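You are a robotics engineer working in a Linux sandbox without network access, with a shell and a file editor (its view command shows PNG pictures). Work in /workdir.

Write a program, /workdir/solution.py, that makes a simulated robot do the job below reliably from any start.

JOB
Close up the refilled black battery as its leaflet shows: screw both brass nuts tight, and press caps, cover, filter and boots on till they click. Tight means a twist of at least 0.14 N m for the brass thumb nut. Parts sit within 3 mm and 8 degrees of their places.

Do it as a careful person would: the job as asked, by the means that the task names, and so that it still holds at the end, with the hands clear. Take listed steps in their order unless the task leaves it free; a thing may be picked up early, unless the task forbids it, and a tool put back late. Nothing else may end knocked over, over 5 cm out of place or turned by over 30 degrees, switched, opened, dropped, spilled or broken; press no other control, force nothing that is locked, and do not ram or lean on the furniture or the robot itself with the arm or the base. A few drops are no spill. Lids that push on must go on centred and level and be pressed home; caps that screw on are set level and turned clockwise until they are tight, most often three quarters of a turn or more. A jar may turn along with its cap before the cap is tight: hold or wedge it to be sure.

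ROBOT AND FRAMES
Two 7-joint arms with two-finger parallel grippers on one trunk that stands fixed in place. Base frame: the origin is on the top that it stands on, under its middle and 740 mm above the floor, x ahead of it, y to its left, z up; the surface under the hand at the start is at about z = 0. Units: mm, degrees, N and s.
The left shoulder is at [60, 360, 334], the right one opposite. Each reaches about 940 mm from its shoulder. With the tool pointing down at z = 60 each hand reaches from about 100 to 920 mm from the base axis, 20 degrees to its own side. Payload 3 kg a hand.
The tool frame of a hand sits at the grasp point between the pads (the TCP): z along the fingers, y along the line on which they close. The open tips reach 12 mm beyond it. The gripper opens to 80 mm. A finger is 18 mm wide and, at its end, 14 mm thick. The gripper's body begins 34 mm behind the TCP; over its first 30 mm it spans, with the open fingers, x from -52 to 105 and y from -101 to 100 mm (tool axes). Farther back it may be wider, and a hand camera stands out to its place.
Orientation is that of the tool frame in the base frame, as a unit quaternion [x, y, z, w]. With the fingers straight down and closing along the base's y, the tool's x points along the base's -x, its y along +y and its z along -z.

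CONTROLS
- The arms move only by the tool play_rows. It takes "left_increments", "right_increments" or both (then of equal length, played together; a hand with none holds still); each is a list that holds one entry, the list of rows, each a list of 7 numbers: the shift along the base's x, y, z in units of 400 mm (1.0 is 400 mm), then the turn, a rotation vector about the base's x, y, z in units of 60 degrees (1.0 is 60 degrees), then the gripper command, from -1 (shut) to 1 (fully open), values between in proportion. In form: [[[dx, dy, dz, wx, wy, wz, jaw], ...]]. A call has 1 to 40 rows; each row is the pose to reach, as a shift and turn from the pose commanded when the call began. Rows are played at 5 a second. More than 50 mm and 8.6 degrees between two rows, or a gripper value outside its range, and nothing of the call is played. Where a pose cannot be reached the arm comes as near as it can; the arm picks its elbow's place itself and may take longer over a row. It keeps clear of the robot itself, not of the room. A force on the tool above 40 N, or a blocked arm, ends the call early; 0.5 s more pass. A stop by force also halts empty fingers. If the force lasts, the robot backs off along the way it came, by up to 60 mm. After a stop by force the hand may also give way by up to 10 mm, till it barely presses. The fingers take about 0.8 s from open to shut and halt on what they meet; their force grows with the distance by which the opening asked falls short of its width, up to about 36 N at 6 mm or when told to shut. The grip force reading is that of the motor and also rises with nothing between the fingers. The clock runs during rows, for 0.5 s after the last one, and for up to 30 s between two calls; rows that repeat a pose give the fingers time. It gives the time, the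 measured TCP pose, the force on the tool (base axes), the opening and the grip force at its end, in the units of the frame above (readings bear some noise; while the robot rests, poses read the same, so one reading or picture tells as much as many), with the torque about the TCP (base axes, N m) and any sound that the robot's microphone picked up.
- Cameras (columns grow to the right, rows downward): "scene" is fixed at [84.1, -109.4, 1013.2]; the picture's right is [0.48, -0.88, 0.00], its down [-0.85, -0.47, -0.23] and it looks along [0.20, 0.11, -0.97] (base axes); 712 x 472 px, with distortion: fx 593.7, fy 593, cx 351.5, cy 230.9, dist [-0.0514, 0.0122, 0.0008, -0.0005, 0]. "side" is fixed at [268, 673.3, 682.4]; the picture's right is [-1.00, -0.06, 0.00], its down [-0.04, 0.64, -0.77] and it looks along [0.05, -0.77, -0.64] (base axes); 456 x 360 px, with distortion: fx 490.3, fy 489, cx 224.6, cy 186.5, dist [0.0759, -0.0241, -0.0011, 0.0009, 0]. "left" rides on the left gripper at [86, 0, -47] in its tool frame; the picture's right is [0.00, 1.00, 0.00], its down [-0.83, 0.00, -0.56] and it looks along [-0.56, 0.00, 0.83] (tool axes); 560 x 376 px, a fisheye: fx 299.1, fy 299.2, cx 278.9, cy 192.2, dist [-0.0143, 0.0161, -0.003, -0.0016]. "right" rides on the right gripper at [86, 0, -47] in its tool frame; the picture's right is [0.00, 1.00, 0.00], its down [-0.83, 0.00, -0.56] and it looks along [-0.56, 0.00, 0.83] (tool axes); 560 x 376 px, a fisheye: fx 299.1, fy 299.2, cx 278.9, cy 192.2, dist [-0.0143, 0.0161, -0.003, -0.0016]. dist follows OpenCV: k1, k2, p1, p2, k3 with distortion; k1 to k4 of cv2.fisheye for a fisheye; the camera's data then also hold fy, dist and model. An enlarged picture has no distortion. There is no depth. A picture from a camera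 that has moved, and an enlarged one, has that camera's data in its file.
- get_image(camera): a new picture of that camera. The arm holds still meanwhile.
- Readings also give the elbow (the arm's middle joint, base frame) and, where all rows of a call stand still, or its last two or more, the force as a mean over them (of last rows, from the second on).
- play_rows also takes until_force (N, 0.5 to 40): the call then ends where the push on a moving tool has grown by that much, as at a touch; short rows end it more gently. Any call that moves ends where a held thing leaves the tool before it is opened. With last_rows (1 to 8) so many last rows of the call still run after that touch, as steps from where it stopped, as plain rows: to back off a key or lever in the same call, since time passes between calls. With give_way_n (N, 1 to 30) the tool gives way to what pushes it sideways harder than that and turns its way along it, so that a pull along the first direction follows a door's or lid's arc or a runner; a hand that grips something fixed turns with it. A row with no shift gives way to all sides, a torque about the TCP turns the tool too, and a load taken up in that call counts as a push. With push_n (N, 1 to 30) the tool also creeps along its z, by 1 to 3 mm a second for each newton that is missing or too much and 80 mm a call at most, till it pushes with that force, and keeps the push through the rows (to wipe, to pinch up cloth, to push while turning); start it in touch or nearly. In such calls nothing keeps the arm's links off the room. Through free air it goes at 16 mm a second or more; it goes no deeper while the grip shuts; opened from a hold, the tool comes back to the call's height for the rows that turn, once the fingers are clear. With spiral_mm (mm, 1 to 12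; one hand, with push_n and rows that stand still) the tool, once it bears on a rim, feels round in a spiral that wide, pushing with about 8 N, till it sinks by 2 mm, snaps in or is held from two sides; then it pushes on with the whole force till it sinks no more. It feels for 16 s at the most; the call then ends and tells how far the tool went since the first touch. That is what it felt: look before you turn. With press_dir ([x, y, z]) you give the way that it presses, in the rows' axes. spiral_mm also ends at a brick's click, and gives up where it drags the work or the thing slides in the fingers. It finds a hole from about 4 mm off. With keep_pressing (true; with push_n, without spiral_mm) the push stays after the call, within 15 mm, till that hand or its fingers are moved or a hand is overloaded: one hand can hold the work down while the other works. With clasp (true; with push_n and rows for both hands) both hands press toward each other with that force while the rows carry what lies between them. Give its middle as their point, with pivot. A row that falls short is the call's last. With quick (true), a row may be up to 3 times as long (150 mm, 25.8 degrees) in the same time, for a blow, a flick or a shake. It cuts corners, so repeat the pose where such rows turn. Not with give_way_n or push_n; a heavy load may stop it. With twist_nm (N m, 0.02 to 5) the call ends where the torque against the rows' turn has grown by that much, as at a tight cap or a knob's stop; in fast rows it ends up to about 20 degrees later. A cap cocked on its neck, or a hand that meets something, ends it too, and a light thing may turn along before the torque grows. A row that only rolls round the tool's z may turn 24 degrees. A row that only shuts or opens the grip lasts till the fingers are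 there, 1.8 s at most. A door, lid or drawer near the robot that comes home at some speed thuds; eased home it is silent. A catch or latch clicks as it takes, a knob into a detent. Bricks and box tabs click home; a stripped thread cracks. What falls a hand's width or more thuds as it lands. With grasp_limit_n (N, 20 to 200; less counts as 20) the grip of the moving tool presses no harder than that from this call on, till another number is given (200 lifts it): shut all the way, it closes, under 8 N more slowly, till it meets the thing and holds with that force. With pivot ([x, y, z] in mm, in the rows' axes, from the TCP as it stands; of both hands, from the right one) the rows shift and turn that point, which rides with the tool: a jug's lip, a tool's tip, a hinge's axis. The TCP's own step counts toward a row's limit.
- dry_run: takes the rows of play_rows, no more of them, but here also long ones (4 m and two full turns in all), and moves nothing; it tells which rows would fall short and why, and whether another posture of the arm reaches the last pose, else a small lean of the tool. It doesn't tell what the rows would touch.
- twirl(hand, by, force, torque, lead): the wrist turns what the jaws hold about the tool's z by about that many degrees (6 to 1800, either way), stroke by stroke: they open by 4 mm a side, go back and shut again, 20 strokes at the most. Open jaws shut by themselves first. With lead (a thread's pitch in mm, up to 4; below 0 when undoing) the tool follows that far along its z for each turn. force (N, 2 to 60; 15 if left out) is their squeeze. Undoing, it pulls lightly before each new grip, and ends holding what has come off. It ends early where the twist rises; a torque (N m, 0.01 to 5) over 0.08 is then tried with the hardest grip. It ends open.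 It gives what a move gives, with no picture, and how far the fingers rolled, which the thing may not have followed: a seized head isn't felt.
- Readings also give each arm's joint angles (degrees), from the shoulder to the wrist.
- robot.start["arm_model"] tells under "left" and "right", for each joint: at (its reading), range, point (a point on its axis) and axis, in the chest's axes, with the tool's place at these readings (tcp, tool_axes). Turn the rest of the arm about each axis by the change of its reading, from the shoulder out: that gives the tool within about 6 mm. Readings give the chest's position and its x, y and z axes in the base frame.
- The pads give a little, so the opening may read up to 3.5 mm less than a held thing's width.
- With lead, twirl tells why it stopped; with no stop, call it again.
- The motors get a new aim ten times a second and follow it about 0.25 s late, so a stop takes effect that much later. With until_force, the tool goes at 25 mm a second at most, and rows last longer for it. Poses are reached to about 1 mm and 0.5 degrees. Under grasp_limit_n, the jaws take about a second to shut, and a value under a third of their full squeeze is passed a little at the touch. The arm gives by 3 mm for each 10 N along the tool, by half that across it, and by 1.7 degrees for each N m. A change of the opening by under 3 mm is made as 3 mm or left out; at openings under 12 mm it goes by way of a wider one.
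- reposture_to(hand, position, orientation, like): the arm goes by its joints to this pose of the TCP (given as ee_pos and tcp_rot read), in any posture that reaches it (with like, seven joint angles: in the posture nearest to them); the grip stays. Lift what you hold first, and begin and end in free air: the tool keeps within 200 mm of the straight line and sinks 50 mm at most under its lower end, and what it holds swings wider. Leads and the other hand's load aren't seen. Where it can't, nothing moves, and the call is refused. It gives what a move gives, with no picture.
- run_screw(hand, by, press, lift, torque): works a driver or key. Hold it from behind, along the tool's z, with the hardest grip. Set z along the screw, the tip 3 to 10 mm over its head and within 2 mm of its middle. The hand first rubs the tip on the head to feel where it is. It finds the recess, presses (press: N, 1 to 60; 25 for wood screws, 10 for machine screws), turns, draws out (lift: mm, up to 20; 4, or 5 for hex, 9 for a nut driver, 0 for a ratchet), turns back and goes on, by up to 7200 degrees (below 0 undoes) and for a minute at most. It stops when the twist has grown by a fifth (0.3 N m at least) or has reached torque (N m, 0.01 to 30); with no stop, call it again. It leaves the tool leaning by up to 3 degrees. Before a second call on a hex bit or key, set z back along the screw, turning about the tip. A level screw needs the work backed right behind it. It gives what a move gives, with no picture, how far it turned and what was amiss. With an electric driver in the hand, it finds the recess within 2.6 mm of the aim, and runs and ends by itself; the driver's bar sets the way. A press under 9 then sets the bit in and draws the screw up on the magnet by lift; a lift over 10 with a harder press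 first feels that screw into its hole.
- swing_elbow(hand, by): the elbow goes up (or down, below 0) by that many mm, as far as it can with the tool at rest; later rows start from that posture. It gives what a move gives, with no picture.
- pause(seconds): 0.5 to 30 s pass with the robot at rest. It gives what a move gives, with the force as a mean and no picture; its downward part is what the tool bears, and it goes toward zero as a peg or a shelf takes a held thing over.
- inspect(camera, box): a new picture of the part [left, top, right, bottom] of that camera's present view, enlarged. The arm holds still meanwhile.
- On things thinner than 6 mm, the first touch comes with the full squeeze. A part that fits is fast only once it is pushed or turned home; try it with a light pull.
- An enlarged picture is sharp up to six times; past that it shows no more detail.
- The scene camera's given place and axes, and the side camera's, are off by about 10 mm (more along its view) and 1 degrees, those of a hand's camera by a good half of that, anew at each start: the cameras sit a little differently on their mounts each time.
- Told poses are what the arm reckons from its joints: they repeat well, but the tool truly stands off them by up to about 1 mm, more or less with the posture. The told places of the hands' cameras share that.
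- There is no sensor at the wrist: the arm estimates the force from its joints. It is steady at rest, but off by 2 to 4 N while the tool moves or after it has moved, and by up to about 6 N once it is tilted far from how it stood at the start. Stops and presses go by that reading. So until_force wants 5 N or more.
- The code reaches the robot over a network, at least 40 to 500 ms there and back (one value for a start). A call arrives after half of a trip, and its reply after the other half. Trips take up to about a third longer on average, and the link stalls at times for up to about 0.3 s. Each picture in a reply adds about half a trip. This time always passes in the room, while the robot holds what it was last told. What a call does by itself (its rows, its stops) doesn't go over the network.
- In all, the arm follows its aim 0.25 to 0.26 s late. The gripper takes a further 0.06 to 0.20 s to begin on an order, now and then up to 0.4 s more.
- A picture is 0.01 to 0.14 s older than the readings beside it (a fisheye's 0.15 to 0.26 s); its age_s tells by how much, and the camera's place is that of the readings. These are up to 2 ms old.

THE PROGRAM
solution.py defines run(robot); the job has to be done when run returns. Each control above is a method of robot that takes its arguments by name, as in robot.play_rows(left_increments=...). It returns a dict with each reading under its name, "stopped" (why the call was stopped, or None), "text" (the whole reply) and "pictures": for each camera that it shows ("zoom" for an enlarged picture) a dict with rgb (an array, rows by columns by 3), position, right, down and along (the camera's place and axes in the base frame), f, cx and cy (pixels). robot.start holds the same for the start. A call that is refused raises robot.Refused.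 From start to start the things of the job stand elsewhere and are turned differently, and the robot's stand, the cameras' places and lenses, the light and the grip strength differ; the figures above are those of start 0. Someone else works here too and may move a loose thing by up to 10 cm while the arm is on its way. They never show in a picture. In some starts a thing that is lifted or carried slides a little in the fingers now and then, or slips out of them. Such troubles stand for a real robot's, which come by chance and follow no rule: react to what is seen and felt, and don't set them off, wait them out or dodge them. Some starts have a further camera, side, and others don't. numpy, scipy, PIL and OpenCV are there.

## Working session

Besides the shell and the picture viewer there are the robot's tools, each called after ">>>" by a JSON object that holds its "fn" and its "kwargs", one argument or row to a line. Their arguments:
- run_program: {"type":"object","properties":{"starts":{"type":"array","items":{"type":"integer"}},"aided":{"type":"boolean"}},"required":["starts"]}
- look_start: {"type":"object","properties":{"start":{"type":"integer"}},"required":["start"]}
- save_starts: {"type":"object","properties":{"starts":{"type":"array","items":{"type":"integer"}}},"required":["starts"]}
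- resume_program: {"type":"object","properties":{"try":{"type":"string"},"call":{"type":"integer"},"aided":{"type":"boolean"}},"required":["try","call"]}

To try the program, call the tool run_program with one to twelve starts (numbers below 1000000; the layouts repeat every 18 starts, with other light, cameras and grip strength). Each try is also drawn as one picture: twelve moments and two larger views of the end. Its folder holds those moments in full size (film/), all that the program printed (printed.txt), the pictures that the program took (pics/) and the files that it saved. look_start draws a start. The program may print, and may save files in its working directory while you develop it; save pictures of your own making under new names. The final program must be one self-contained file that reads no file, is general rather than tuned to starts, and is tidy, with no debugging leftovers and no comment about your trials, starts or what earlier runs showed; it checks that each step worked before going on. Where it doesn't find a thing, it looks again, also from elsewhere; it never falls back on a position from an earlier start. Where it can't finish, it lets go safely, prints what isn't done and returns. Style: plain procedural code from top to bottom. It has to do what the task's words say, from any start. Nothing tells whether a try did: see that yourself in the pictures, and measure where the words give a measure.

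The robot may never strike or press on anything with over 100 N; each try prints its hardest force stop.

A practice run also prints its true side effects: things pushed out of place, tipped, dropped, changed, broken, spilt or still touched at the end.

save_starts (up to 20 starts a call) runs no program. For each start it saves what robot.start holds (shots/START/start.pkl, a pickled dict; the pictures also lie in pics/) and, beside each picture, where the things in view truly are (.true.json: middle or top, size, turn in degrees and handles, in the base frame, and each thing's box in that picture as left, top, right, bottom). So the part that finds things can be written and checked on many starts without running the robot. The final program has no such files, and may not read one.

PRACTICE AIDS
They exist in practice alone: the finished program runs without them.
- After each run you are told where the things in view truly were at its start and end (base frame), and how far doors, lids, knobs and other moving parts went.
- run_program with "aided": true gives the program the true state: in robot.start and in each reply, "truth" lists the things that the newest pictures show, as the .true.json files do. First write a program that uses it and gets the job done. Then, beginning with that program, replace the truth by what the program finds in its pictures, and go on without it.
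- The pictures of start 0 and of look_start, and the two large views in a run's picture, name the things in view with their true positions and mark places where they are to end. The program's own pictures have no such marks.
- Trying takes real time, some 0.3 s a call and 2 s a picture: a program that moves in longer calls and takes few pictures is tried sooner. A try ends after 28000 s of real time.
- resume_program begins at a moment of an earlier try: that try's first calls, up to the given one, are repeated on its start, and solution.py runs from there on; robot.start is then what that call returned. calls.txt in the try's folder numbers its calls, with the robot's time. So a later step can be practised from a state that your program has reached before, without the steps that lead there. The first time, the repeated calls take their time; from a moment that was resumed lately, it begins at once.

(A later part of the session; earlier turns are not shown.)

```bash
cd /workdir && cat src/00_head.py src/10_camera.py src/15_fingers.py src/20_battery.py src/25_parts.py
```

```text
"""Close up the refilled battery in the leaflet's order: caps, cover, filter, spacers, nuts, boots.

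Units are mm, degrees and N. The battery's own frame has x along its length (the red terminal
at -x), y toward the terminal row and z up from the bench.
"""
import itertools

import cv2
import numpy as np
from scipy import ndimage
from scipy.optimize import least_squares
from scipy.spatial.transform import Rotation

HANDS = {"left": 1, "right": -1}
UP = np.array([0.0, 0.0, 1.0])

# Round parts: radius and height.
ROUND = {"cap": (7.0, 11.0), "filter": (8.0, 18.0), "spacer": (7.0, 9.0), "nut": (9.0, 11.0),
         "black boot": (13.0, 29.0), "red boot": (13.0, 29.0)}
BEVEL = {"cap": 1.0, "filter": 0.8, "spacer": 0.0, "nut": 0.4, "black boot": 1.5, "red boot": 1.5}
BORE = {"spacer": 3.8, "nut": 3.1}
STEM = {"filter": (5.0, 8.0), "nut": (6.0, 3.0)}  # radius and height of a narrower foot
COVER = (73.5, 22.0, 15.0)  # half length, half width, height

# The battery, in its own frame.
NECKS = [((i - 2.5) * 23.5, -18.8) for i in range(6)]
STUDS = [(-61.0, 30.25), (61.0, 30.25)]
VENT = (0.0, 31.3)
RIBS = 84.0  # the level of the ribs beside the necks

# The leaflet's steps: the part, its place, the level of its foot when home, and the level at which it enters.
STEPS = ([("cap", neck, 80.0, 87.0) for neck in NECKS]
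         + [("cover", (0.0, -18.8), 80.0, 83.0), ("filter", VENT, 86.0, 94.0)]
         + [("spacer", stud, 93.5, 115.0) for stud in STUDS]
         + [("nut", stud, 102.5, 115.0) for stud in STUDS]
         + [("black boot", STUDS[1], 90.0, 113.5), ("red boot", STUDS[0], 90.0, 113.5)])

TIP = 11.8  # from the TCP to the finger tips
CAMERA = np.array([85.9, 0.0, -46.9])  # in the tool frame
CAMERA_LEAN = 34.25  # of its view toward the fingers


class Setback(Exception):
    """A step did not work out."""


# ---------------------------------------------------------------- geometry and cameras

def turn(axis, degrees):
    return Rotation.from_euler(axis, degrees, degrees=True).as_matrix()


def turn_by(vector):
    return Rotation.from_rotvec(vector, degrees=True).as_matrix()


def unit(v):
    return v / (np.linalg.norm(v, axis=-1, keepdims=True) + 1e-12)


def wrap(angle, period=360.0):
    return (angle + period / 2) % period - period / 2


def apart(a, b):
    return float(np.hypot(a[0] - b[0], a[1] - b[1]))


def lattice(*axes):
    return np.stack(np.meshgrid(*axes, indexing="ij"), -1).reshape(-1, len(axes)).astype(float)


def mounted(picture, mount):
    """The picture with its camera's true place, given the mount's error in camera axes."""
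    told = np.stack([picture["right"], picture["down"], picture["along"]], 1)
    return {**picture, "eye": picture["position"] + told @ mount[:3], "axes": told @ turn_by(mount[3:])}


def fisheye_gain(view, angle):
    return np.polyval([*view["dist"][::-1], 1.0], angle ** 2)


def project(view, points):
    x, y, z = np.moveaxis((np.asarray(points, float) - view["eye"]) @ view["axes"], -1, 0)
    if view.get("model") == "fisheye":
        radius = np.hypot(x, y) + 1e-9
        angle = np.minimum(np.arctan2(radius, z), 1.4)
        scale = angle * fisheye_gain(view, angle) / radius
    else:
        scale = 1 / np.maximum(z, 1.0)
    return np.stack([view["cx"] + view["f"] * scale * x,
                     view["cy"] + view.get("fy", view["f"]) * scale * y], -1)


def on_level(view, pixels, z):
    """Where the rays of an enlarged picture's pixels meet the level z."""
    flat = (np.asarray(pixels, float) - [view["cx"], view["cy"]]) / view["f"]
    rays = np.concatenate([flat, np.ones_like(flat[..., :1])], -1) @ view["axes"].T
    return view["eye"] + rays * (z - view["eye"][2]) / np.minimum(rays[..., 2:], -1e-3)


def inside(view, pixels, border=3):
    height, width = view["rgb"].shape[:2]
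    return np.all((pixels >= border) & (pixels <= [width - 1 - border, height - 1 - border]), -1)


def sample(image, pixels):
    """The nearest pixels' values."""
    columns = np.clip(np.rint(pixels[..., 0]), 0, image.shape[1] - 1).astype(int)
    rows = np.clip(np.rint(pixels[..., 1]), 0, image.shape[0] - 1).astype(int)
    return image[rows, columns]


# ---------------------------------------------------------------- fitting edge models to pictures
# An edge model is an array of rows: a point and the edge's direction there.

def line_edges(start, end, count):
    start, end = np.array(start, float), np.array(end, float)
    points = start + (end - start) * np.linspace(0.12, 0.88, count)[:, None]
    return np.hstack([points, np.tile(unit(end - start), (count, 1))])


def box_edges(x0, x1, y0, y1, z, count):
    corners = [(x0, y0, z), (x1, y0, z), (x1, y1, z), (x0, y1, z)]
    return np.vstack([line_edges(corners[i - 1], corners[i], count) for i in range(4)])


def ring_edges(x, y, z, radius, count):
    angle = np.arange(count) * 2 * np.pi / count
    cos, sin = np.cos(angle), np.sin(angle)
    return np.stack([x + radius * cos, y + radius * sin, z + 0 * cos, -sin, cos, 0 * cos], 1)


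def placed(edges, position, rotation):
    return np.hstack([edges[:, :3] @ rotation.T + position, edges[:, 3:] @ rotation.T])


def edge_pixels(view, edges):
    pixels = project(view, edges[:, :3])
    along = unit(project(view, edges[:, :3] + 0.1 * edges[:, 3:]) - pixels)
    return pixels, along[:, ::-1] * [1, -1]


def seek_edges(view, edges, reach):
    """For each model point: the picture's edge within reach pixels, its normal and its weight."""
    pixels, normals = edge_pixels(view, edges)
    steps = np.arange(-reach - 3, reach + 3.01, 0.25)
    probes = (pixels[:, None] + steps[:, None] * normals[:, None]).astype(np.float32)
    image, along = view["rgb"].astype(np.float32), (normals[:, None, ::-1] * [1, -1]).astype(np.float32)
    colours = np.mean([cv2.remap(image, probes + aside * along, None, cv2.INTER_LINEAR, borderMode=cv2.BORDER_REPLICATE)
                       for aside in (-1.5, -0.5, 0.5, 1.5)], 0)
    slope = 4 * np.linalg.norm(ndimage.gaussian_filter1d(colours, 3, axis=1, order=1), axis=2)
    peaks = (slope >= np.roll(slope, 1, 1)) & (slope > np.roll(slope, -1, 1)) & (np.abs(steps) <= reach)
    best = np.argmax(slope * peaks * np.exp(-(steps / reach) ** 2), 1)
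    strength = (slope * peaks * np.clip(130 / (colours.mean(2) + 20), 1, 2.5))[np.arange(len(best)), best]
    weight = np.clip((strength - 4) / 16, 0, 1) * inside(view, pixels, 5)
    return pixels + steps[best, None] * normals, normals, weight


def fit_edges(model, guess, spread, reaches):
    """Fit the parameters of model(parameters) -> [(view, edges), ...] with a shrinking search reach.

    Gives the parameters and the share of the points in view that lie on an edge of the picture.
    """
    guess = values = np.array(guess, float)
    for reach in reaches:
        found = [seek_edges(view, edges, reach) for view, edges in model(values)]

        def misses(trial):
            return np.concatenate([np.sum((project(view, edges[:, :3]) - at) * normals, 1)
                                   for (view, edges), (at, normals, _) in zip(model(trial), found)])

        strength = weight = np.concatenate([item[2] for item in found])
        for _ in range(3):
            values = least_squares(lambda v: np.r_[misses(v) * weight, (v - guess) / spread], values,
                                   method="lm", max_nfev=3 * len(guess) + 3).x
            weight = strength / np.sqrt(1 + (misses(values) / (0.2 * reach)) ** 2)
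    shown = sum(inside(view, project(view, edges[:, :3]), 5).sum() for view, edges in model(values))
    hits = (np.abs(misses(values)) < 0.5 * reaches[-1]) & (strength > 0.15)
    return values, hits.sum() / max(shown, 0.5 * len(hits))


def best_shift(view, edges, shifts, blur):
    """The shift of an edge model, out of the given ones, that lays it best on the picture's edges."""
    image = cv2.GaussianBlur(view["rgb"].astype(np.float32), (0, 0), blur)
    down, right = np.gradient(image, axis=(0, 1))
    tensor = np.stack([(right * right - down * down).sum(2), 2 * (right * down).sum(2)], -1)
    tensor /= np.linalg.norm(tensor, axis=2, keepdims=True) + (14 / blur) ** 2
    across, up = edge_pixels(view, edges)[1].T
    wanted = np.stack([across * across - up * up, 2 * across * up], -1)
    scores = []
    for some in np.array_split(shifts, 1 + len(shifts) // 2000):
        pixels = project(view, edges[:, :3] + some[:, None])
        scores.append(np.mean(np.sum(sample(tensor, pixels) * wanted, -1) * inside(view, pixels), 1))
    scores = np.concatenate(scores)
    return shifts[np.argmax(scores)], scores.max()


def tones(rgb):
    """Log brightness, greenness and warmth."""
    red, green, blue = np.moveaxis(np.log(np.asarray(rgb, np.float32) + 8), -1, 0)
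    return (red + green + blue) / 3, green - (red + blue) / 2, red - blue


def is_red(rgb):
    _, green, warm = tones(rgb)
    return (green < -0.13) & (warm > 0.35)


# ---------------------------------------------------------------- a hand camera's mount, from its fingers

# Edges of one fully open finger in the tool frame.
FINGER_LINES = np.array([
    (8.75, 49.41, 8.49, 8.60, 49.50, -5.51), (6.26, 40.55, 11.42, 6.93, 48.54, 11.10),
    (9.04, 54.00, 8.00, 8.83, 54.26, -5.48), (8.99, 48.04, -5.99, -9.01, 47.92, -6.07),
    (-8.77, 40.01, -5.49, -8.93, 48.00, -5.63), (8.74, 55.61, -5.86, 9.39, 60.41, -14.07),
    (-8.89, 47.91, -6.12, -9.85, 52.87, -14.37), (-8.79, 40.01, -5.49, -8.71, 39.91, 0.01),
    (9.04, 47.85, -6.10, 9.72, 54.51, -17.24)])


def from_tool(view):
    """The same view, with its camera's place given in the tool frame."""
    rotation = np.stack([-np.array(view["down"]), view["right"], view["along"]], 1) @ turn("y", CAMERA_LEAN)
    return {**view, "eye": (view["eye"] - view["position"]) @ rotation + CAMERA, "axes": rotation.T @ view["axes"]}


def fit_mount(whole, close_ups):
    """The mount's error, from the whole picture and one close-up of each open finger."""
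    fingers = [np.vstack([line_edges(line[:3] * [1, side, 1], line[3:] * [1, side, 1], 10) for line in FINGER_LINES])
               for side in (-1, 1)]
    both, told = np.vstack(fingers), from_tool(mounted(whole, np.zeros(6)))
    span = np.arange(-20, 20.1, 1.0)
    shift = best_shift(told, both[::3], lattice(span, span, span[::2]) @ told["axes"].T, 1.6)[0]
    mount = fit_edges(lambda m: [(from_tool(mounted(whole, m)), both)], np.r_[-shift @ told["axes"], 0, 0, 0],
                      np.repeat([5.0, 0.5], 3), (4, 3, 2))[0]
    return fit_edges(lambda m: [(from_tool(mounted(view, m)), edges) for view, edges in zip(close_ups, fingers)],
                     mount, np.repeat([5.0, 1.0], 3), (7, 5, 3, 3))


# ---------------------------------------------------------------- seeing the battery
# Its pose is x, y, z and heading.

def on_battery(pose, points):
    return np.asarray(points, float) @ turn("z", pose[3]).T + pose[:3]


def battery_edges():
    edges = [line_edges((-74.8, -43.2, 79.5), (74.8, -43.2, 79.5), 20),
             box_edges(-39.7, 39.7, 19.35, 43.55, 94.1, 8), ring_edges(*VENT, 94.1, 5.7, 20),
             box_edges(24.9, 33.45, 32.5, 36.6, 94.1, 5)]
    edges += [ring_edges(x, y, 87.05, 2.88, 12) for x, y in NECKS]
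    for side, stud in zip((-1, 1), STUDS):
        edges += [line_edges((side * 74.8, -43.2, 79.5), (side * 74.8, 15, 79.5), 10),
                  box_edges(side * 47.9, side * 74.35, 16.8, 43.6, 89.5, 6),
                  ring_edges(*stud, 93.4, 8.45, 20), ring_edges(*stud, 115.0, 2.05, 8)]
    arm = np.vstack([line_edges((1.8, -1.08, 0), (4.4, -1.08, 0), 3), line_edges((4.7, -0.4, 0), (4.7, 0.4, 0), 2),
                     line_edges((4.4, 1.08, 0), (1.8, 1.08, 0), 3)])
    edges += [placed(arm, (-29.55, 32.05, 94.1), turn("z", angle)) for angle in (0, 90, 180, 270)]
    return np.vstack(edges)


def battery_guesses(view):
    """Poses that put the red terminal on a red patch and the white + and - signs on bright marks."""
    rgb = cv2.GaussianBlur(view["rgb"], (0, 0), 1.0)
    bright = tones(rgb)[0]
    signs = np.array([(-29.5, 32, 94), (29.2, 34.5, 94)]) - [*STUDS[0], 90]
    around = np.array([(4.5, 5.5, 0), (4.5, -5.5, 0), (-4.5, 5.5, 0), (-4.5, -5.5, 0)])
    headings = np.arange(0.0, 360.0, 1.0)
    turns = np.array([turn("z", heading) for heading in headings])
    shifts = lattice(range(-6, 7, 2), range(-6, 7, 2), [0])
    guesses = []
    for outline in cv2.findContours(is_red(rgb).astype(np.uint8), cv2.RETR_EXTERNAL, cv2.CHAIN_APPROX_SIMPLE)[0]:
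        middle, sides, _ = cv2.minAreaRect(on_level(view, outline[:, 0], 90)[:, :2].astype(np.float32))
        if min(sides) < 20 or max(sides) > 45:
            continue

        def probe(point):
            return sample(bright, project(view, [*middle, 90] + shifts[:, None] + turns @ point))

        marks = [probe(sign) - np.max([probe(sign + step) for step in around], 0) for sign in signs]
        score = np.min(marks, 0) + 0.3 * np.sum(marks, 0)
        i, j = np.unravel_index(np.argmax(score), score.shape)
        if score[i, j] > 0.1:
            guesses.append(np.r_[[*middle, 0] + shifts[i] - turns[j] @ [*STUDS[0], 0], headings[j]])
    return guesses


def fit_battery(view, guess, edges):
    """The battery's pose near the guess, and how well the picture bears it out."""
    pixel = np.linalg.norm(on_battery(guess, (0, 0, 90)) - view["eye"]) / view["f"]
    shifts = lattice(np.arange(-4, 4.1), np.arange(-4, 4.1), [0])
    tries = [(*best_shift(view, placed(edges, guess[:3], turn("z", heading)), shifts, max(1.0, 0.6 / pixel)), heading)
             for heading in guess[3] + np.arange(-3, 3.1)]
    shift, _, heading = max(tries, key=lambda item: item[1])
    return fit_edges(lambda pose: [(view, placed(edges, pose[:3], turn("z", pose[3])))],
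                     np.r_[guess[:3] + shift, heading], 3.0, (4, 3, 2, 2))


def battery_blocks(fitted):
    """The battery and the parts on it as upright blocks: x, y, half length, half width (0 if round), top."""
    blocks = [(0, 0, 75, 43.5, 80), (0, 31.5, 40, 12, 94)]
    for x, y in STUDS:
        blocks += [(x, y, 13.3, 13.3, 89.5), (x, y, 8.5, 0, 93.4), (x, y, 3, 0, 115)]
    for kind, (x, y), home, _ in fitted:
        length, width, height = COVER if kind == "cover" else (ROUND[kind][0], 0, ROUND[kind][1])
        blocks.append((x, y, length, width, home + height))
    return blocks + [(x, y, 4.5, 0, 87) for x, y in NECKS]


def open_battery_edges(view, pose, fitted):
    """The battery's edges that neither it nor the parts on it hide from this camera."""
    edges = battery_edges()
    eye = (view["eye"] - pose[:3]) @ turn("z", pose[3])
    rays = edges[:, None, :3] + unit(eye - edges[:, :3])[:, None] * np.arange(2.0, 70.0, 1.5)[:, None]
    hidden = np.zeros(rays.shape[:2], bool)
    for x, y, length, width, top in battery_blocks(fitted):
        dx, dy = np.abs(rays[..., 0] - x), np.abs(rays[..., 1] - y)
        hidden |= ((dx < length) & (dy < width) if width else np.hypot(dx, dy) < length + 0.7) & (rays[..., 2] < top)
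    return edges[~hidden.any(1)]


# ---------------------------------------------------------------- seeing loose parts on the bench

def against_bench(view):
    """The picture's tones, less those of the green mat."""
    if "tones" not in view:
        tone = np.stack(tones(cv2.GaussianBlur(view["rgb"].astype(np.float32), (0, 0), 1.0)), -1)
        greenish = (tone[..., 1] > 0.04) & (tone[..., 1] < 0.2) & (np.abs(tone[..., 2]) < 0.4) & (tone[..., 0] > 3.9)
        mat = tone[greenish] if greenish.sum() > 200 else tone.reshape(-1, 3)
        mat = mat[mat[:, 0] >= np.percentile(mat[:, 0], 80) - 0.6]
        view["tones"] = tone - np.median(mat, 0)
    return view["tones"]


def disc(radius):
    return cv2.getStructuringElement(cv2.MORPH_ELLIPSE, (2 * round(radius) + 1,) * 2)


def large_patches(mask, pixels):
    _, labels, stats, _ = cv2.connectedComponentsWithStats(mask.astype(np.uint8), connectivity=4)
    return mask & (stats[:, cv2.CC_STAT_AREA] >= pixels)[labels]


def bench_mask(view):
    """The pixels that show the bare mat or its yellow lines."""
    if "bench" not in view:
        light, green, warm = np.moveaxis(against_bench(view), -1, 0)
        mat = (green > -0.036) & (green < 0.08) & (np.abs(warm) < 0.2) & (light > -0.62)
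        yellow = (green > 0.1) & (warm > 0.45) & (light > -0.8)
        _, labels, stats, _ = cv2.connectedComponentsWithStats(yellow.astype(np.uint8))
        scale = view["f"] / view["eye"][2]
        stripe = yellow & (np.hypot(stats[:, 2], stats[:, 3]) > 60 * scale)[labels]
        fringe = ndimage.binary_dilation(stripe, iterations=3) & (green > 0) & (light > -0.62)
        bores = cv2.morphologyEx(light, cv2.MORPH_BLACKHAT, disc(5 * scale)) > 0.35
        bores &= cv2.erode(cv2.morphologyEx(yellow.astype(np.uint8), cv2.MORPH_CLOSE, disc(5 * scale)), disc(4 * scale)) > 0
        nuts = cv2.dilate(bores.astype(np.uint8), disc(6 * scale)) > 0
        view["bench"] = large_patches(ndimage.binary_opening((mat | stripe | fringe) & ~nuts, iterations=2), 500)
    return view["bench"]


def cylinder_edges(view, foot, axis, radius, low, high, bevel=0.0):
    """What a camera sees of a cylinder: the rim that faces it, its flanks and the other rim's outline."""
    if (view["eye"] - foot) @ axis < (low + high) / 2:
        axis, low, high = -axis, -high, -low
    side = unit(np.cross(axis, view["eye"] - foot))
    front = np.cross(side, axis)
    graze = np.arccos(min(1.0, radius / max((view["eye"] - foot) @ front, 1e-6)))
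    angle = np.linspace(-1, 1, 12) * max(graze, 1.0)
    cos, sin = np.cos(angle), np.sin(angle)
    near_arc = np.stack([radius * cos, radius * sin, 0 * cos, -sin, cos, 0 * cos], 1)
    edges = [ring_edges(0, 0, high, radius - bevel, 24), placed(near_arc, low * UP, np.eye(3))]
    if bevel and unit(view["eye"] - foot) @ axis > 0.77:
        edges.append(placed(near_arc, (high - bevel) * UP, turn("z", 180)))
    edges += [line_edges((radius * cos[end], radius * sin[end], low), (radius * cos[end], radius * sin[end], high), 4)
              for end in (0, -1)]
    return placed(np.vstack(edges), foot, np.stack([front, side, axis], 1))


def part_edges(view, kind, foot, axis=UP):
    radius, height = ROUND[kind]
    edges = cylinder_edges(view, foot, axis, radius, STEM.get(kind, (0, 0))[1], height, BEVEL[kind])
    facing = unit(view["eye"] - foot) @ axis
    if kind in BORE and abs(facing) > 0.3:
        edges = np.vstack([edges, cylinder_edges(view, foot, axis, BORE[kind], 0.0, height)[:24]])
    if kind in STEM and facing < 0.2:
        edges = np.vstack([edges, cylinder_edges(view, foot, axis, STEM[kind][0], 0.0, STEM[kind][1])[24 * (facing > 0):]])
    return edges


def resting(thing):
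    """The foot and the axis of a round part that stands (lean 0), lies (90) or stands on its head (180)."""
    axis = turn("z", thing.get("heading", 0)) @ turn("y", -thing.get("lean", 0)) @ UP
    middle = np.array([*thing["at"], thing.get("level", 0) + thing_block(thing)[2] / 2])
    return middle - ROUND[thing["kind"]][1] / 2 * axis, axis


def kinds_of_colour(tone):
    light, green, warm = tone
    if green < -0.25 and warm > 0.4:
        return ["red boot"]
    if warm > 0.45:
        return ["nut"]
    return ["cap", "black boot"] * bool(light < -0.25) + ["spacer"] * bool(light > -0.9) + ["filter"] * bool(light > -0.3)


def top_matches(view, kind, foot):
    """Whether the top face has this kind's colour, and a bore only if the kind has one."""
    radius, height = ROUND[kind]

    def tone(distance):
        return np.median(sample(against_bench(view), project(view, foot + ring_edges(0, 0, height, distance, 16)[:, :3])), 0)

    face, middle = tone(0.76 * radius), tone(1.3)
    pierced = abs(middle[0] - face[0]) > 0.16
    return kind in kinds_of_colour(face) and pierced == (kind in BORE)


def fit_along(view, edges, directions, spans):
    """Move an edge model along two directions, within the spans, onto the picture's edges: the shift and its score."""
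    pixel = np.linalg.norm(view["eye"] - edges[:, :3].mean(0)) / view["f"]
    step = max(max(spans) / 12, pixel)
    blur = max(1.0, 0.6 * step / pixel)
    shift = best_shift(view, edges, lattice(*(np.arange(-span, span + 0.01, step) for span in spans)) @ directions, blur)[0]
    last = np.clip(0.8 / pixel, 2.4, 6.0)
    rest, score = fit_edges(lambda v: [(view, edges + [*(shift + v @ directions), 0, 0, 0])], [0, 0], 5.0, (last + 1.5 * blur, last))
    return shift + rest @ directions, score


def fit_resting(view, thing, search):
    """The round part, moved to where the picture shows it, with the score of the fit."""
    shift, score = fit_along(view, part_edges(view, thing["kind"], *resting(thing)), np.eye(3)[:2], (search, search))
    thing = {**thing, "at": thing["at"] + shift[:2], "score": score}
    if thing.get("lean") == 90:
        edges = part_edges(view, thing["kind"], *resting(thing)) - [*thing["at"], 0, 0, 0, 0]
        values, score = fit_edges(lambda v: [(view, placed(edges, [*v[:2], 0], turn("z", v[2])))], [*thing["at"], 0], 10.0, (7, 4))
        thing.update(at=values[:2], heading=thing["heading"] + values[2], score=score)
    return thing


def blobs(view):
    """Outlines of whatever lies wholly on the bench in an enlarged picture, each with its middle tone."""
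    other = ndimage.binary_opening(~bench_mask(view), iterations=2).astype(np.uint8)
    for outline in cv2.findContours(other, cv2.RETR_LIST, cv2.CHAIN_APPROX_NONE)[0]:
        if len(outline) > 12 and inside(view, outline[:, 0], 3).all() and cv2.contourArea(outline, oriented=True) < 0:
            filled = cv2.drawContours(np.zeros_like(other), [outline], -1, 1, -1) > 0
            yield outline[:, 0], np.median(against_bench(view)[filled], 0)


def find_round_parts(view):
    """Upright parts, and small things of no known upright shape (kind None), in an enlarged picture."""
    found = []
    for outline, tone in blobs(view):
        middle, sides, _ = cv2.minAreaRect(on_level(view, outline, 7)[:, :2].astype(np.float32))
        if min(sides) < 3.5 or max(sides) > 55:
            continue
        fits = []
        for kind, (radius, _) in ROUND.items():
            if (kind in BORE and min(sides) < 28) or (kind in kinds_of_colour(tone) and -5 < min(sides) - 2 * radius < 12):
                fit = fit_resting(view, {"kind": kind, "at": np.array(middle)}, 9.0)
                if fit["score"] > 0.6 and top_matches(view, kind, resting(fit)[0]):
                    fits.append(fit)
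        if fits:
            found.append(max(fits, key=lambda fit: fit["score"]))
        elif min(sides) > 6:
            found.append({"kind": None, "at": np.array(middle), "score": 0.0, "size": max(sides), "tone": tone})
    return found


def cover_edges(view, foot, rotation):
    """The cover's top edges, and the lower edges of the walls that face the camera."""
    length, width, height = COVER
    x, y, _ = (view["eye"] - foot) @ rotation
    facing = np.repeat([x < -length, y < -width, x > length, y > width], 14)
    return placed(np.vstack([box_edges(0.3 - length, length - 0.3, 0.3 - width, width - 0.3, height - 0.3, 14),
                             box_edges(-length, length, -width, width, 0.3, 14)[facing]]), foot, rotation)


def fit_cover(view, near, heading, level=0.0):
    foot = np.array([near[0], near[1], level])
    edges = cover_edges(view, foot, turn("z", heading))
    span = np.arange(-6, 6.1, 1.0)
    shift = best_shift(view, edges, lattice(span, span, [0]), 2.0)[0]
    edges = edges - [*foot, 0, 0, 0]
    values, score = fit_edges(lambda v: [(view, placed(edges, [v[0], v[1], level], turn("z", v[2])))],
                              [*(foot + shift)[:2], 0], 5.0, (8, 5, 3, 2.5))
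    return {"kind": "cover", "at": values[:2], "heading": heading + values[2], "score": score}


def find_cover(view):
    light, green, warm = np.moveaxis(against_bench(view), -1, 0)
    slate = ndimage.binary_opening((green < -0.05) & (warm < -0.03) & (light < 0.45), iterations=3)
    slate = cv2.morphologyEx(slate.astype(np.uint8), cv2.MORPH_OPEN, disc(15 * view["f"] / view["eye"][2]))
    found = []
    for outline in cv2.findContours(slate, cv2.RETR_EXTERNAL, cv2.CHAIN_APPROX_SIMPLE)[0]:
        middle, sides, angle = cv2.minAreaRect(on_level(view, outline[:, 0], COVER[2])[:, :2].astype(np.float32))
        if 38 < min(sides) < 54 and 138 < max(sides) < 158:
            cover = fit_cover(view, middle, angle + 90 * (sides[1] > sides[0]))
            around = placed(box_edges(-83, 83, -32, 32, 0, 10), [*cover["at"], 0], turn("z", cover["heading"]))
            if cover["score"] > 0.6 and sample(bench_mask(view), project(view, around[:, :3])).mean() > 0.4:
                found.append(cover)
    return found
```

```bash
cd /workdir && cat src/30_room.py src/40_move.py
```

```text
# ---------------------------------------------------------------- room for the hand
# A stance is the tool's x, y, z, its heading and its tilt about the line on which the fingers close.
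# At heading 0 and tilt 0 the fingers point down and the camera is on the robot's side of them.

MAP_CORNER, MAP_CELLS, CELL = np.array([-240.0, -800.0]), (520, 860), 2.0
UNSEEN = 280.0  # the height taken for whatever was never seen to be free
MARGINS = {18: 0.0, 10: 1.0, 5: 3.0, 2: 9.0}  # clearance: what it costs to have no more than that

# The trunk and the arms' feet as upright blocks: x, y, half length, half width (0 if round), top.
ROBOT = [(0, 0, 50, 0, 45), (-25, 0, 50, 24, 118), (-30, 0, 20, 8, 600)] + [
    block for y in (360, -360) for block in ((55, y, 90, 0, 135), (-15, y, 75, 94, 70), (60, y, 76, 0, 600))]


def attitude(stance):
    return turn("z", stance[3]) @ turn("y", 180 + stance[4])


def shoulder(hand):
    return np.array([60.0, 360.0 * HANDS[hand], 334.0])


def bearing(hand, place):
    return float(np.degrees(np.arctan2(place[1] - shoulder(hand)[1], place[0] - shoulder(hand)[0])))


def wrist_heading(hand, place, heading):
    """The same heading, counted in the turn that the last joint can reach."""
    middle = bearing(hand, place) - 45 * HANDS[hand]
    return middle + wrap(heading - middle)


def wrist(hand, stance):
    axis = attitude(stance)[:, 2]
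    knuckle = stance[:3] - 207 * axis
    inward = shoulder(hand) + 300 * UP - knuckle
    return knuckle + 88 * unit(inward - (inward @ axis) * axis)


def strain(hand, stance):
    """How awkward a stance is for the arm: about 0 if easy, over 25 if out of reach."""
    near = apart(stance[:3] - 207 * attitude(stance)[:, 2], shoulder(hand))
    far = np.linalg.norm(wrist(hand, stance) - shoulder(hand))
    twist = abs(stance[3] - bearing(hand, stance) + 45 * HANDS[hand])
    return (np.interp(near, (235, 262, 360), (30, 6, 0)) + np.interp(far, (620, 700, 725), (0, 6, 30))
            + twist / 150 + max(0, twist - 125) / 8)


def box_points(xs, ys, zs, step=6.0):
    points = lattice(*(np.linspace(low, high, int(np.ceil((high - low) / step)) + 1) for low, high in (xs, ys, zs)))
    return points[np.any((points == points.min(0)) | (points == points.max(0)), 1)]


def body_points():
    """Points on the gripper's body, its camera and the last link, in the tool frame."""
    camera = box_points((-13, 13), (-22, 22), (-13, 13)) @ turn("y", -34).T + [88, 0, -66]
    strut = box_points((-32, 32), (-6, 6), (-6, 6)) @ turn("y", -20).T + [55, 0, -83]
    link = [ring_edges(0, 0, z, 46, 28)[:, :3] for z in range(-290, -100, 12)]
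    return np.vstack([box_points((-24, 26), (-102, 102), (-106, -34), 7), box_points((-52, -28), (-18, 18), (-84, -45)),
                      box_points((-32, 32), (-102, 102), (-152, -106), 12), camera, strut, *link])


BODY = body_points()
WRIST = 72 * unit(box_points((-1, 1), (-1, 1), (-1, 1), 0.4))


def finger_points(opening):
    one = np.vstack([box_points((-9, 9), (0, 14.3), (-6, TIP), 3.6), box_points((-11, 11), (8, 27), (-34, -16))])
    one = one + [0, opening / 2, 0]
    return np.vstack([one, one * [1, -1, 1]])


def hand_points(hand, stance, fingers):
    return np.vstack([np.vstack([fingers, BODY]) @ attitude(stance).T + stance[:3], WRIST + wrist(hand, stance)])


def map_cells(points):
    return (np.asarray(points, float)[..., 1::-1] - MAP_CORNER[::-1]) / CELL


def footprint(at, heading, length, width):
    """The map's cells under a block, or under a disc if its width is 0."""
    outline = (np.array([(-1, -1, 0), (1, -1, 0), (1, 1, 0), (-1, 1, 0)]) * [length, width, 0] if width
               else ring_edges(0, 0, 0, length, 16)[:, :3])
    cells = map_cells(outline @ turn("z", heading).T + [at[0], at[1], 0])
    return cv2.fillConvexPoly(np.zeros(MAP_CELLS, np.uint8), np.rint(16 * cells).astype(np.int32), 1, shift=4) > 0


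def thing_block(thing):
    """Half length, half width (0 if round) and height of a thing as it rests."""
    if thing["kind"] == "cover":
        return COVER
    radius, height = ROUND.get(thing["kind"]) or (thing["size"] / 2, min(thing["size"], 30))
    return (height / 2, radius, 2 * radius) if thing.get("lean") == 90 else (radius, 0, height)


def plain_bench(view):
    """The bench's pixels, without the mottled things that merely have its colour."""
    light, green, warm = np.moveaxis(against_bench(view), -1, 0)
    grain = np.abs(light - cv2.GaussianBlur(light, (0, 0), 2.5))
    smooth = grain < max(0.028, 5 * np.median(grain))
    lines = ndimage.binary_dilation((green > 0.07) & (warm > 0.3), iterations=4)
    plain = large_patches(cv2.erode((bench_mask(view) & (smooth | lines)).astype(np.uint8), disc(6)) > 0, 600)
    if view.get("model") == "fisheye":
        plain &= light > -0.42
    return (cv2.dilate(plain.astype(np.uint8), disc(9)) > 0) & ndimage.binary_erosion(bench_mask(view))


def carve(job, view):
    """Space through which the bench is seen in two pictures is free."""
    bench = plain_bench(view)
    kept = []
    for points in np.array_split(job["unseen"], 1 + len(job["unseen"]) // 50000):
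        pixels = project(view, points[:, :3])
        points[:, 3] += inside(view, pixels) & sample(bench, pixels)
        kept.append(points[points[:, 3] < 2])
    job["unseen"], job["fixed"] = np.vstack(kept), None
    pixels = project(view, job["ground"])
    light, green, warm = sample(against_bench(view), pixels).T
    job["paper"] += np.where((light > -0.35) & (green < -0.036) & (np.abs(warm) < 0.25), 1, -0.5) * inside(view, pixels)


def run_sums(values, mask):
    """For each cell, the sum of the values along x for as long as the mask has lasted."""
    total = np.cumsum(values, 0)
    return total - np.maximum.accumulate(total * ~mask, 0)


def fixed_heights(job):
    """The height of what stands on the bench, from the space not seen to be free."""
    if job["fixed"] is None:
        solid = np.zeros((MAP_CELLS[0] // 2, MAP_CELLS[1] // 2, int(UNSEEN / 10) + 1), bool)
        solid[tuple(((job["unseen"][:, :3] - [*MAP_CORNER, 0]) // [2 * CELL, 2 * CELL, 10]).astype(int).T)] = True
        heights = 10.0 * np.argmin(solid, 2)
        heights *= large_patches(heights > 0, 12)
        # The leaflets, wide sheets at the back of the bench, lean away from the robot.
        taken = ndimage.binary_closing(heights > 0, np.ones((5, 1)), border_value=1)
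        depth, rest = (2 * CELL * run_sums(taken[::way], taken[::way])[::way] for way in (1, -1))
        front = (depth + rest > 130) & (depth < 70) & ~np.logical_and.accumulate(taken, 0)
        paper = ndimage.uniform_filter(np.sign(job["paper"].reshape(heights.shape)) * front, (35, 50))
        leaflet = run_sums(front & (ndimage.maximum_filter(paper, (1, 50)) > 0.08), taken) > 0
        heights = np.where(leaflet, np.minimum(UNSEEN, 2.0 * depth), ndimage.maximum_filter(heights * ~leaflet, 3))
        job["fixed"] = np.kron(heights, np.ones((2, 2))).astype(np.float32)
    return job["fixed"]


def height_map(job, without=()):
    """Heights of everything on the bench except the given things."""
    heights = fixed_heights(job).copy()
    pose = job["battery"]
    blocks = [(thing["at"], thing.get("heading", 0), *thing_block(thing), not any(thing is other for other in without))
              for thing in job["things"]]
    blocks += [((x, y), 0, *size, True) for x, y, *size in ROBOT]
    if pose is not None:
        job["explained"] |= footprint(pose, pose[3], 96, 66)
        blocks += [(on_battery(pose, (x, y, 0)), pose[3], *size, True) for x, y, *size in battery_blocks(job["fitted"])]
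    for thing in job["things"]:
        length, width, _ = thing_block(thing)
        job["explained"] |= footprint(thing["at"], thing.get("heading", 0), length + 13, width and width + 13) & bool(thing["kind"])
    heights[job["explained"]] = 0
    for at, heading, length, width, top, counted in blocks:
        if counted:
            heights = np.maximum(heights, footprint(at, heading, length - 0.5, width and width - 0.5) * np.float32(top))
    return heights


def padded(heights, margin):
    grown = cv2.dilate(heights, disc(margin / CELL))
    return grown + (grown > 0) * np.float32(margin / 2)


def padded_maps(heights):
    return {margin: padded(heights, margin) for margin in MARGINS}


def overlap(heights, points):
    """How far the points would have to rise to be clear."""
    return float(np.max(sample(heights, map_cells(points)) - points[:, 2]))


def in_sight(heights, stance, point):
    """Whether nothing stands between the hand's camera and a point."""
    return overlap(heights, np.linspace(point, stance[:3] + attitude(stance) @ (CAMERA + 8 * UP), 30)[5:]) <= 0


def crowding(maps, hand, stance, fingers):
    """The cost of the hand's clearance in a stance; infinite if it has none."""
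    points = hand_points(hand, stance, fingers)
    if points[len(fingers):, 2].min() < 4.5:
        return np.inf
    return next((cost for margin, cost in MARGINS.items() if overlap(maps[margin], points) <= 0), np.inf)


# ---------------------------------------------------------------- moving

def command(job, control, **arguments):
    reply = getattr(job["robot"], control)(**arguments)
    job["now"].update(reply)
    for line in reply["text"].splitlines():
        if line.startswith("heard:"):
            job["clicks"] += line.count("snap") + line.count("click") - line.count("pop")
    if "hand" in arguments:
        job["aim"][arguments["hand"]] = tool_pose(job, arguments["hand"])[0]
    return reply


def tool_pose(job, hand):
    return np.array(job["now"][hand + "_ee_pos"], float), Rotation.from_quat(job["now"][hand + "_tcp_rot"]).as_matrix()


def stance_of(job, hand):
    position, rotation = tool_pose(job, hand)
    heading = np.degrees(np.arctan2(-rotation[0, 1], rotation[1, 1]))
    by_joint = bearing(hand, position) + HANDS[hand] * job["now"][hand + "_joint angles"][6]
    tilt = np.degrees(np.arctan2(rotation[2, 0], -rotation[2, 2]))
    return np.array([*position, by_joint + wrap(heading - by_joint), tilt])


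def raised(stance, by):
    return stance + [0, 0, by, 0, 0]


def at_level(stance, z):
    return raised(stance, z - stance[2])


def rows_for(job, hand, stances):
    position, rotation = job["aim"][hand], tool_pose(job, hand)[1]
    rows, before = [], np.zeros(3)
    for stance in stances:
        vector = Rotation.from_matrix(attitude(stance) @ rotation.T).as_rotvec(degrees=True)
        before = min((vector + laps * 360 * unit(vector) for laps in (0, -1, 1)), key=lambda v: np.linalg.norm(v - before))
        rows.append([*((stance[:3] - position) / 400).tolist(), *(before / 60).tolist(), job["jaw"][hand] / 40 - 1])
    return rows


def play(job, hand, rows, **options):
    """Play rows, and keep track of the commanded position, from which the next rows count."""
    reply = command(job, "play_rows", **{hand + "_increments": [rows]}, **options)
    aim = job["aim"][hand] + 400 * np.array(rows[-1][:3])
    off = tool_pose(job, hand)[0] - aim
    job["aim"][hand] = aim + np.where(np.abs(off) < 1.2, 0.2 * any(rows[-1][:3]) * off, off)
    return reply


def stand(job, hand, rows, **options):
    return play(job, hand, [[0.0] * 6 + [job["jaw"][hand] / 40 - 1]] * rows, **options)


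def set_jaw(job, hand, opening, **options):
    job["jaw"][hand] = float(opening)
    stand(job, hand, 2, **options)
    return job["now"][hand + "_grip_width"]


def check_hold(job, hand):
    empty = job["now"][hand + "_grip_width"] < 3 or job["now"][hand + "_grip_force"] < 0.4
    if empty and job["held"] and job["held"]["hand"] == hand:
        kind, job["held"] = job["held"]["kind"], None
        job["lost near"] = tool_pose(job, hand)[0][:2]
        raise Setback(f"the {kind} slipped out of the fingers")


def follow(job, hand, stances, step=42.0, **options):
    """Move through the stances. Gives True if a touch that was asked for ended the move."""
    fine = [np.r_[job["aim"][hand], stance_of(job, hand)[3:]]]
    for stance in stances:
        change = stance - fine[-1]
        count = int(np.ceil(max(np.linalg.norm(change[:3]) / step, np.linalg.norm(change[3:]) / 7.6, 1e-6)))
        fine += list(np.linspace(fine[-1], stance, count + 1)[1:])
    fine = fine[1:] + 2 * [fine[-1]]
    while fine:
        here = stance_of(job, hand)
        if np.linalg.norm((fine[0] - here)[:3]) > 49 or np.linalg.norm(wrap((fine[0] - here)[3:])) > 8.4:
            raise Setback("the arm fell short on its way")
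        some = list(itertools.takewhile(lambda stance: np.linalg.norm((stance - fine[0])[3:]) < 160, fine[:40]))
        fine = fine[len(some) - 1:] if len(some) < len(fine) else []
        stopped = play(job, hand, rows_for(job, hand, some), **options)["stopped"]
        check_hold(job, hand)
        if stopped and "until_force" in options:
            return True
        if stopped:
            raise Setback(stopped)
    if np.linalg.norm(stance_of(job, hand)[:3] - stances[-1][:3]) > 12:
        raise Setback("the arm fell short of its aim")
    return False


def in_reach(job, hand, stances):
    try:
        return "every row is in reach" in command(job, "dry_run", **{hand + "_increments": [rows_for(job, hand, stances)]})["text"]
    except job["robot"].Refused:
        return False


def route(hand, start, end, heights, load):
    """Stances that lead up, round the shoulder and down again, with the hand and its load above the heights."""
    share = np.linspace(0, 1, 25)[:, None]
    path = start + (end - start) * share
    ends = np.array([(np.radians(bearing(hand, stance)), apart(stance, shoulder(hand))) for stance in (start, end)])
    angle, radius = (ends[0] + (ends[1] - ends[0]) * share).T
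    if min(apart(stance, shoulder(hand)) for stance in path) < min(340, radius.min() - 5):
        path[:, :2] = shoulder(hand)[:2] + radius[:, None] * np.stack([np.cos(angle), np.sin(angle)], 1)
    level = max(stance[2] + overlap(heights, hand_points(hand, stance, load)) for stance in path)
    level = max(level, 140 * (apart(start, end) > 20))
    path[:, 2] = np.maximum(path[:, 2], level + 8)
    return list(path[::6]) + [end]


def load_points(kind):
    """The fingers, from shut to open, with a part of this kind in them."""
    length, width, depth = (115, 23, 20) if kind == "cover" else (15, 14, 30) if kind else (9, 9, TIP)
    return np.vstack([finger_points(80), finger_points(40), box_points((-length, length), (-width, width), (0, depth), 12)])


def way_to(job, hand, stance):
    heights = height_map(job)
    return route(hand, stance_of(job, hand), stance, padded(heights * (heights <= UNSEEN), 20),
                 load_points(job["held"] and job["held"]["kind"]))


def rise(job, hand, level):
    """Go straight up to a level, or as near to it as is in reach."""
    here = stance_of(job, hand)
    for z in np.arange(level, here[2], -20):
        if in_reach(job, hand, [at_level(here, z)]):
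            follow(job, hand, [at_level(here, z)])
            break


def take_posture(job, hand, position, joints):
    """Lead the hand out into free air on its own side, and bring the arm into a known posture."""
    side, here = HANDS[hand], stance_of(job, hand)
    exits = ([440, 400 * side, 400, 15 * side, 0], [360, 0, 380, here[3], 0], [360, 0, 380, *here[3:]], at_level(here, 300))
    for stance in exits if hand in job["out"] else ():
        way = way_to(job, hand, np.array(stance, float))
        if in_reach(job, hand, way):
            follow(job, hand, way)
            break
    command(job, "reposture_to", hand=hand, position=[position[0], side * position[1], position[2]], like=joints,
            orientation=Rotation.from_matrix(attitude([0, 0, 0, 15 * side, 0])).as_quat().tolist())


def park(job, hand):
    """Take an arm up and away, with the narrow side of its shoulder toward the other arm."""
    take_posture(job, hand, (506, 480, 706), [-95, 0, 80, 60, 0, 120, 0])
    job["out"].discard(hand)


def limber(job, hand):
    """Bring an arm into an easy posture for work."""
    take_posture(job, hand, (440, 400, 400), [-6, -32, 0, 140, 0, 72, 9])
    job["out"].add(hand)


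def take_turn(job, hand):
    """Only one arm works over the bench at a time."""
    for other in job["out"] - {hand}:
        park(job, other)
    if hand not in job["out"]:
        limber(job, hand)


def go_first_reachable(job, options, tries=24):
    """Of options (cost, hand, stances, ...), take the cheapest whose stances are in reach, and go to its first."""
    options = sorted((option for option in options if np.isfinite(option[0])), key=lambda option: option[0])[:400]
    failed, limbered = [], set(HANDS) - job["out"]

    def doubt(option):
        likeness = [np.linalg.norm((option[2][-1] - other[2][-1]) / [60, 60, 60, 30, 15])
                    for other in failed if other[1] == option[1]]
        return option[0] + 3 * (option[1] not in job["out"]) + 5 * np.sum(np.exp(-np.square(likeness)))

    while options and len(failed) < tries:
        option = options.pop(int(np.argmin([doubt(option) for option in options])))
        _, hand, stances, *_ = option
        take_turn(job, hand)
        way = way_to(job, hand, stances[0])
        if in_reach(job, hand, way + stances[1:]):
            follow(job, hand, way)
            return option
        failed.append(option)
        if hand not in limbered and (len(failed) > 5 or not options):
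            limber(job, hand)
            limbered.add(hand)
            options, failed = options + failed, []
    return None
```

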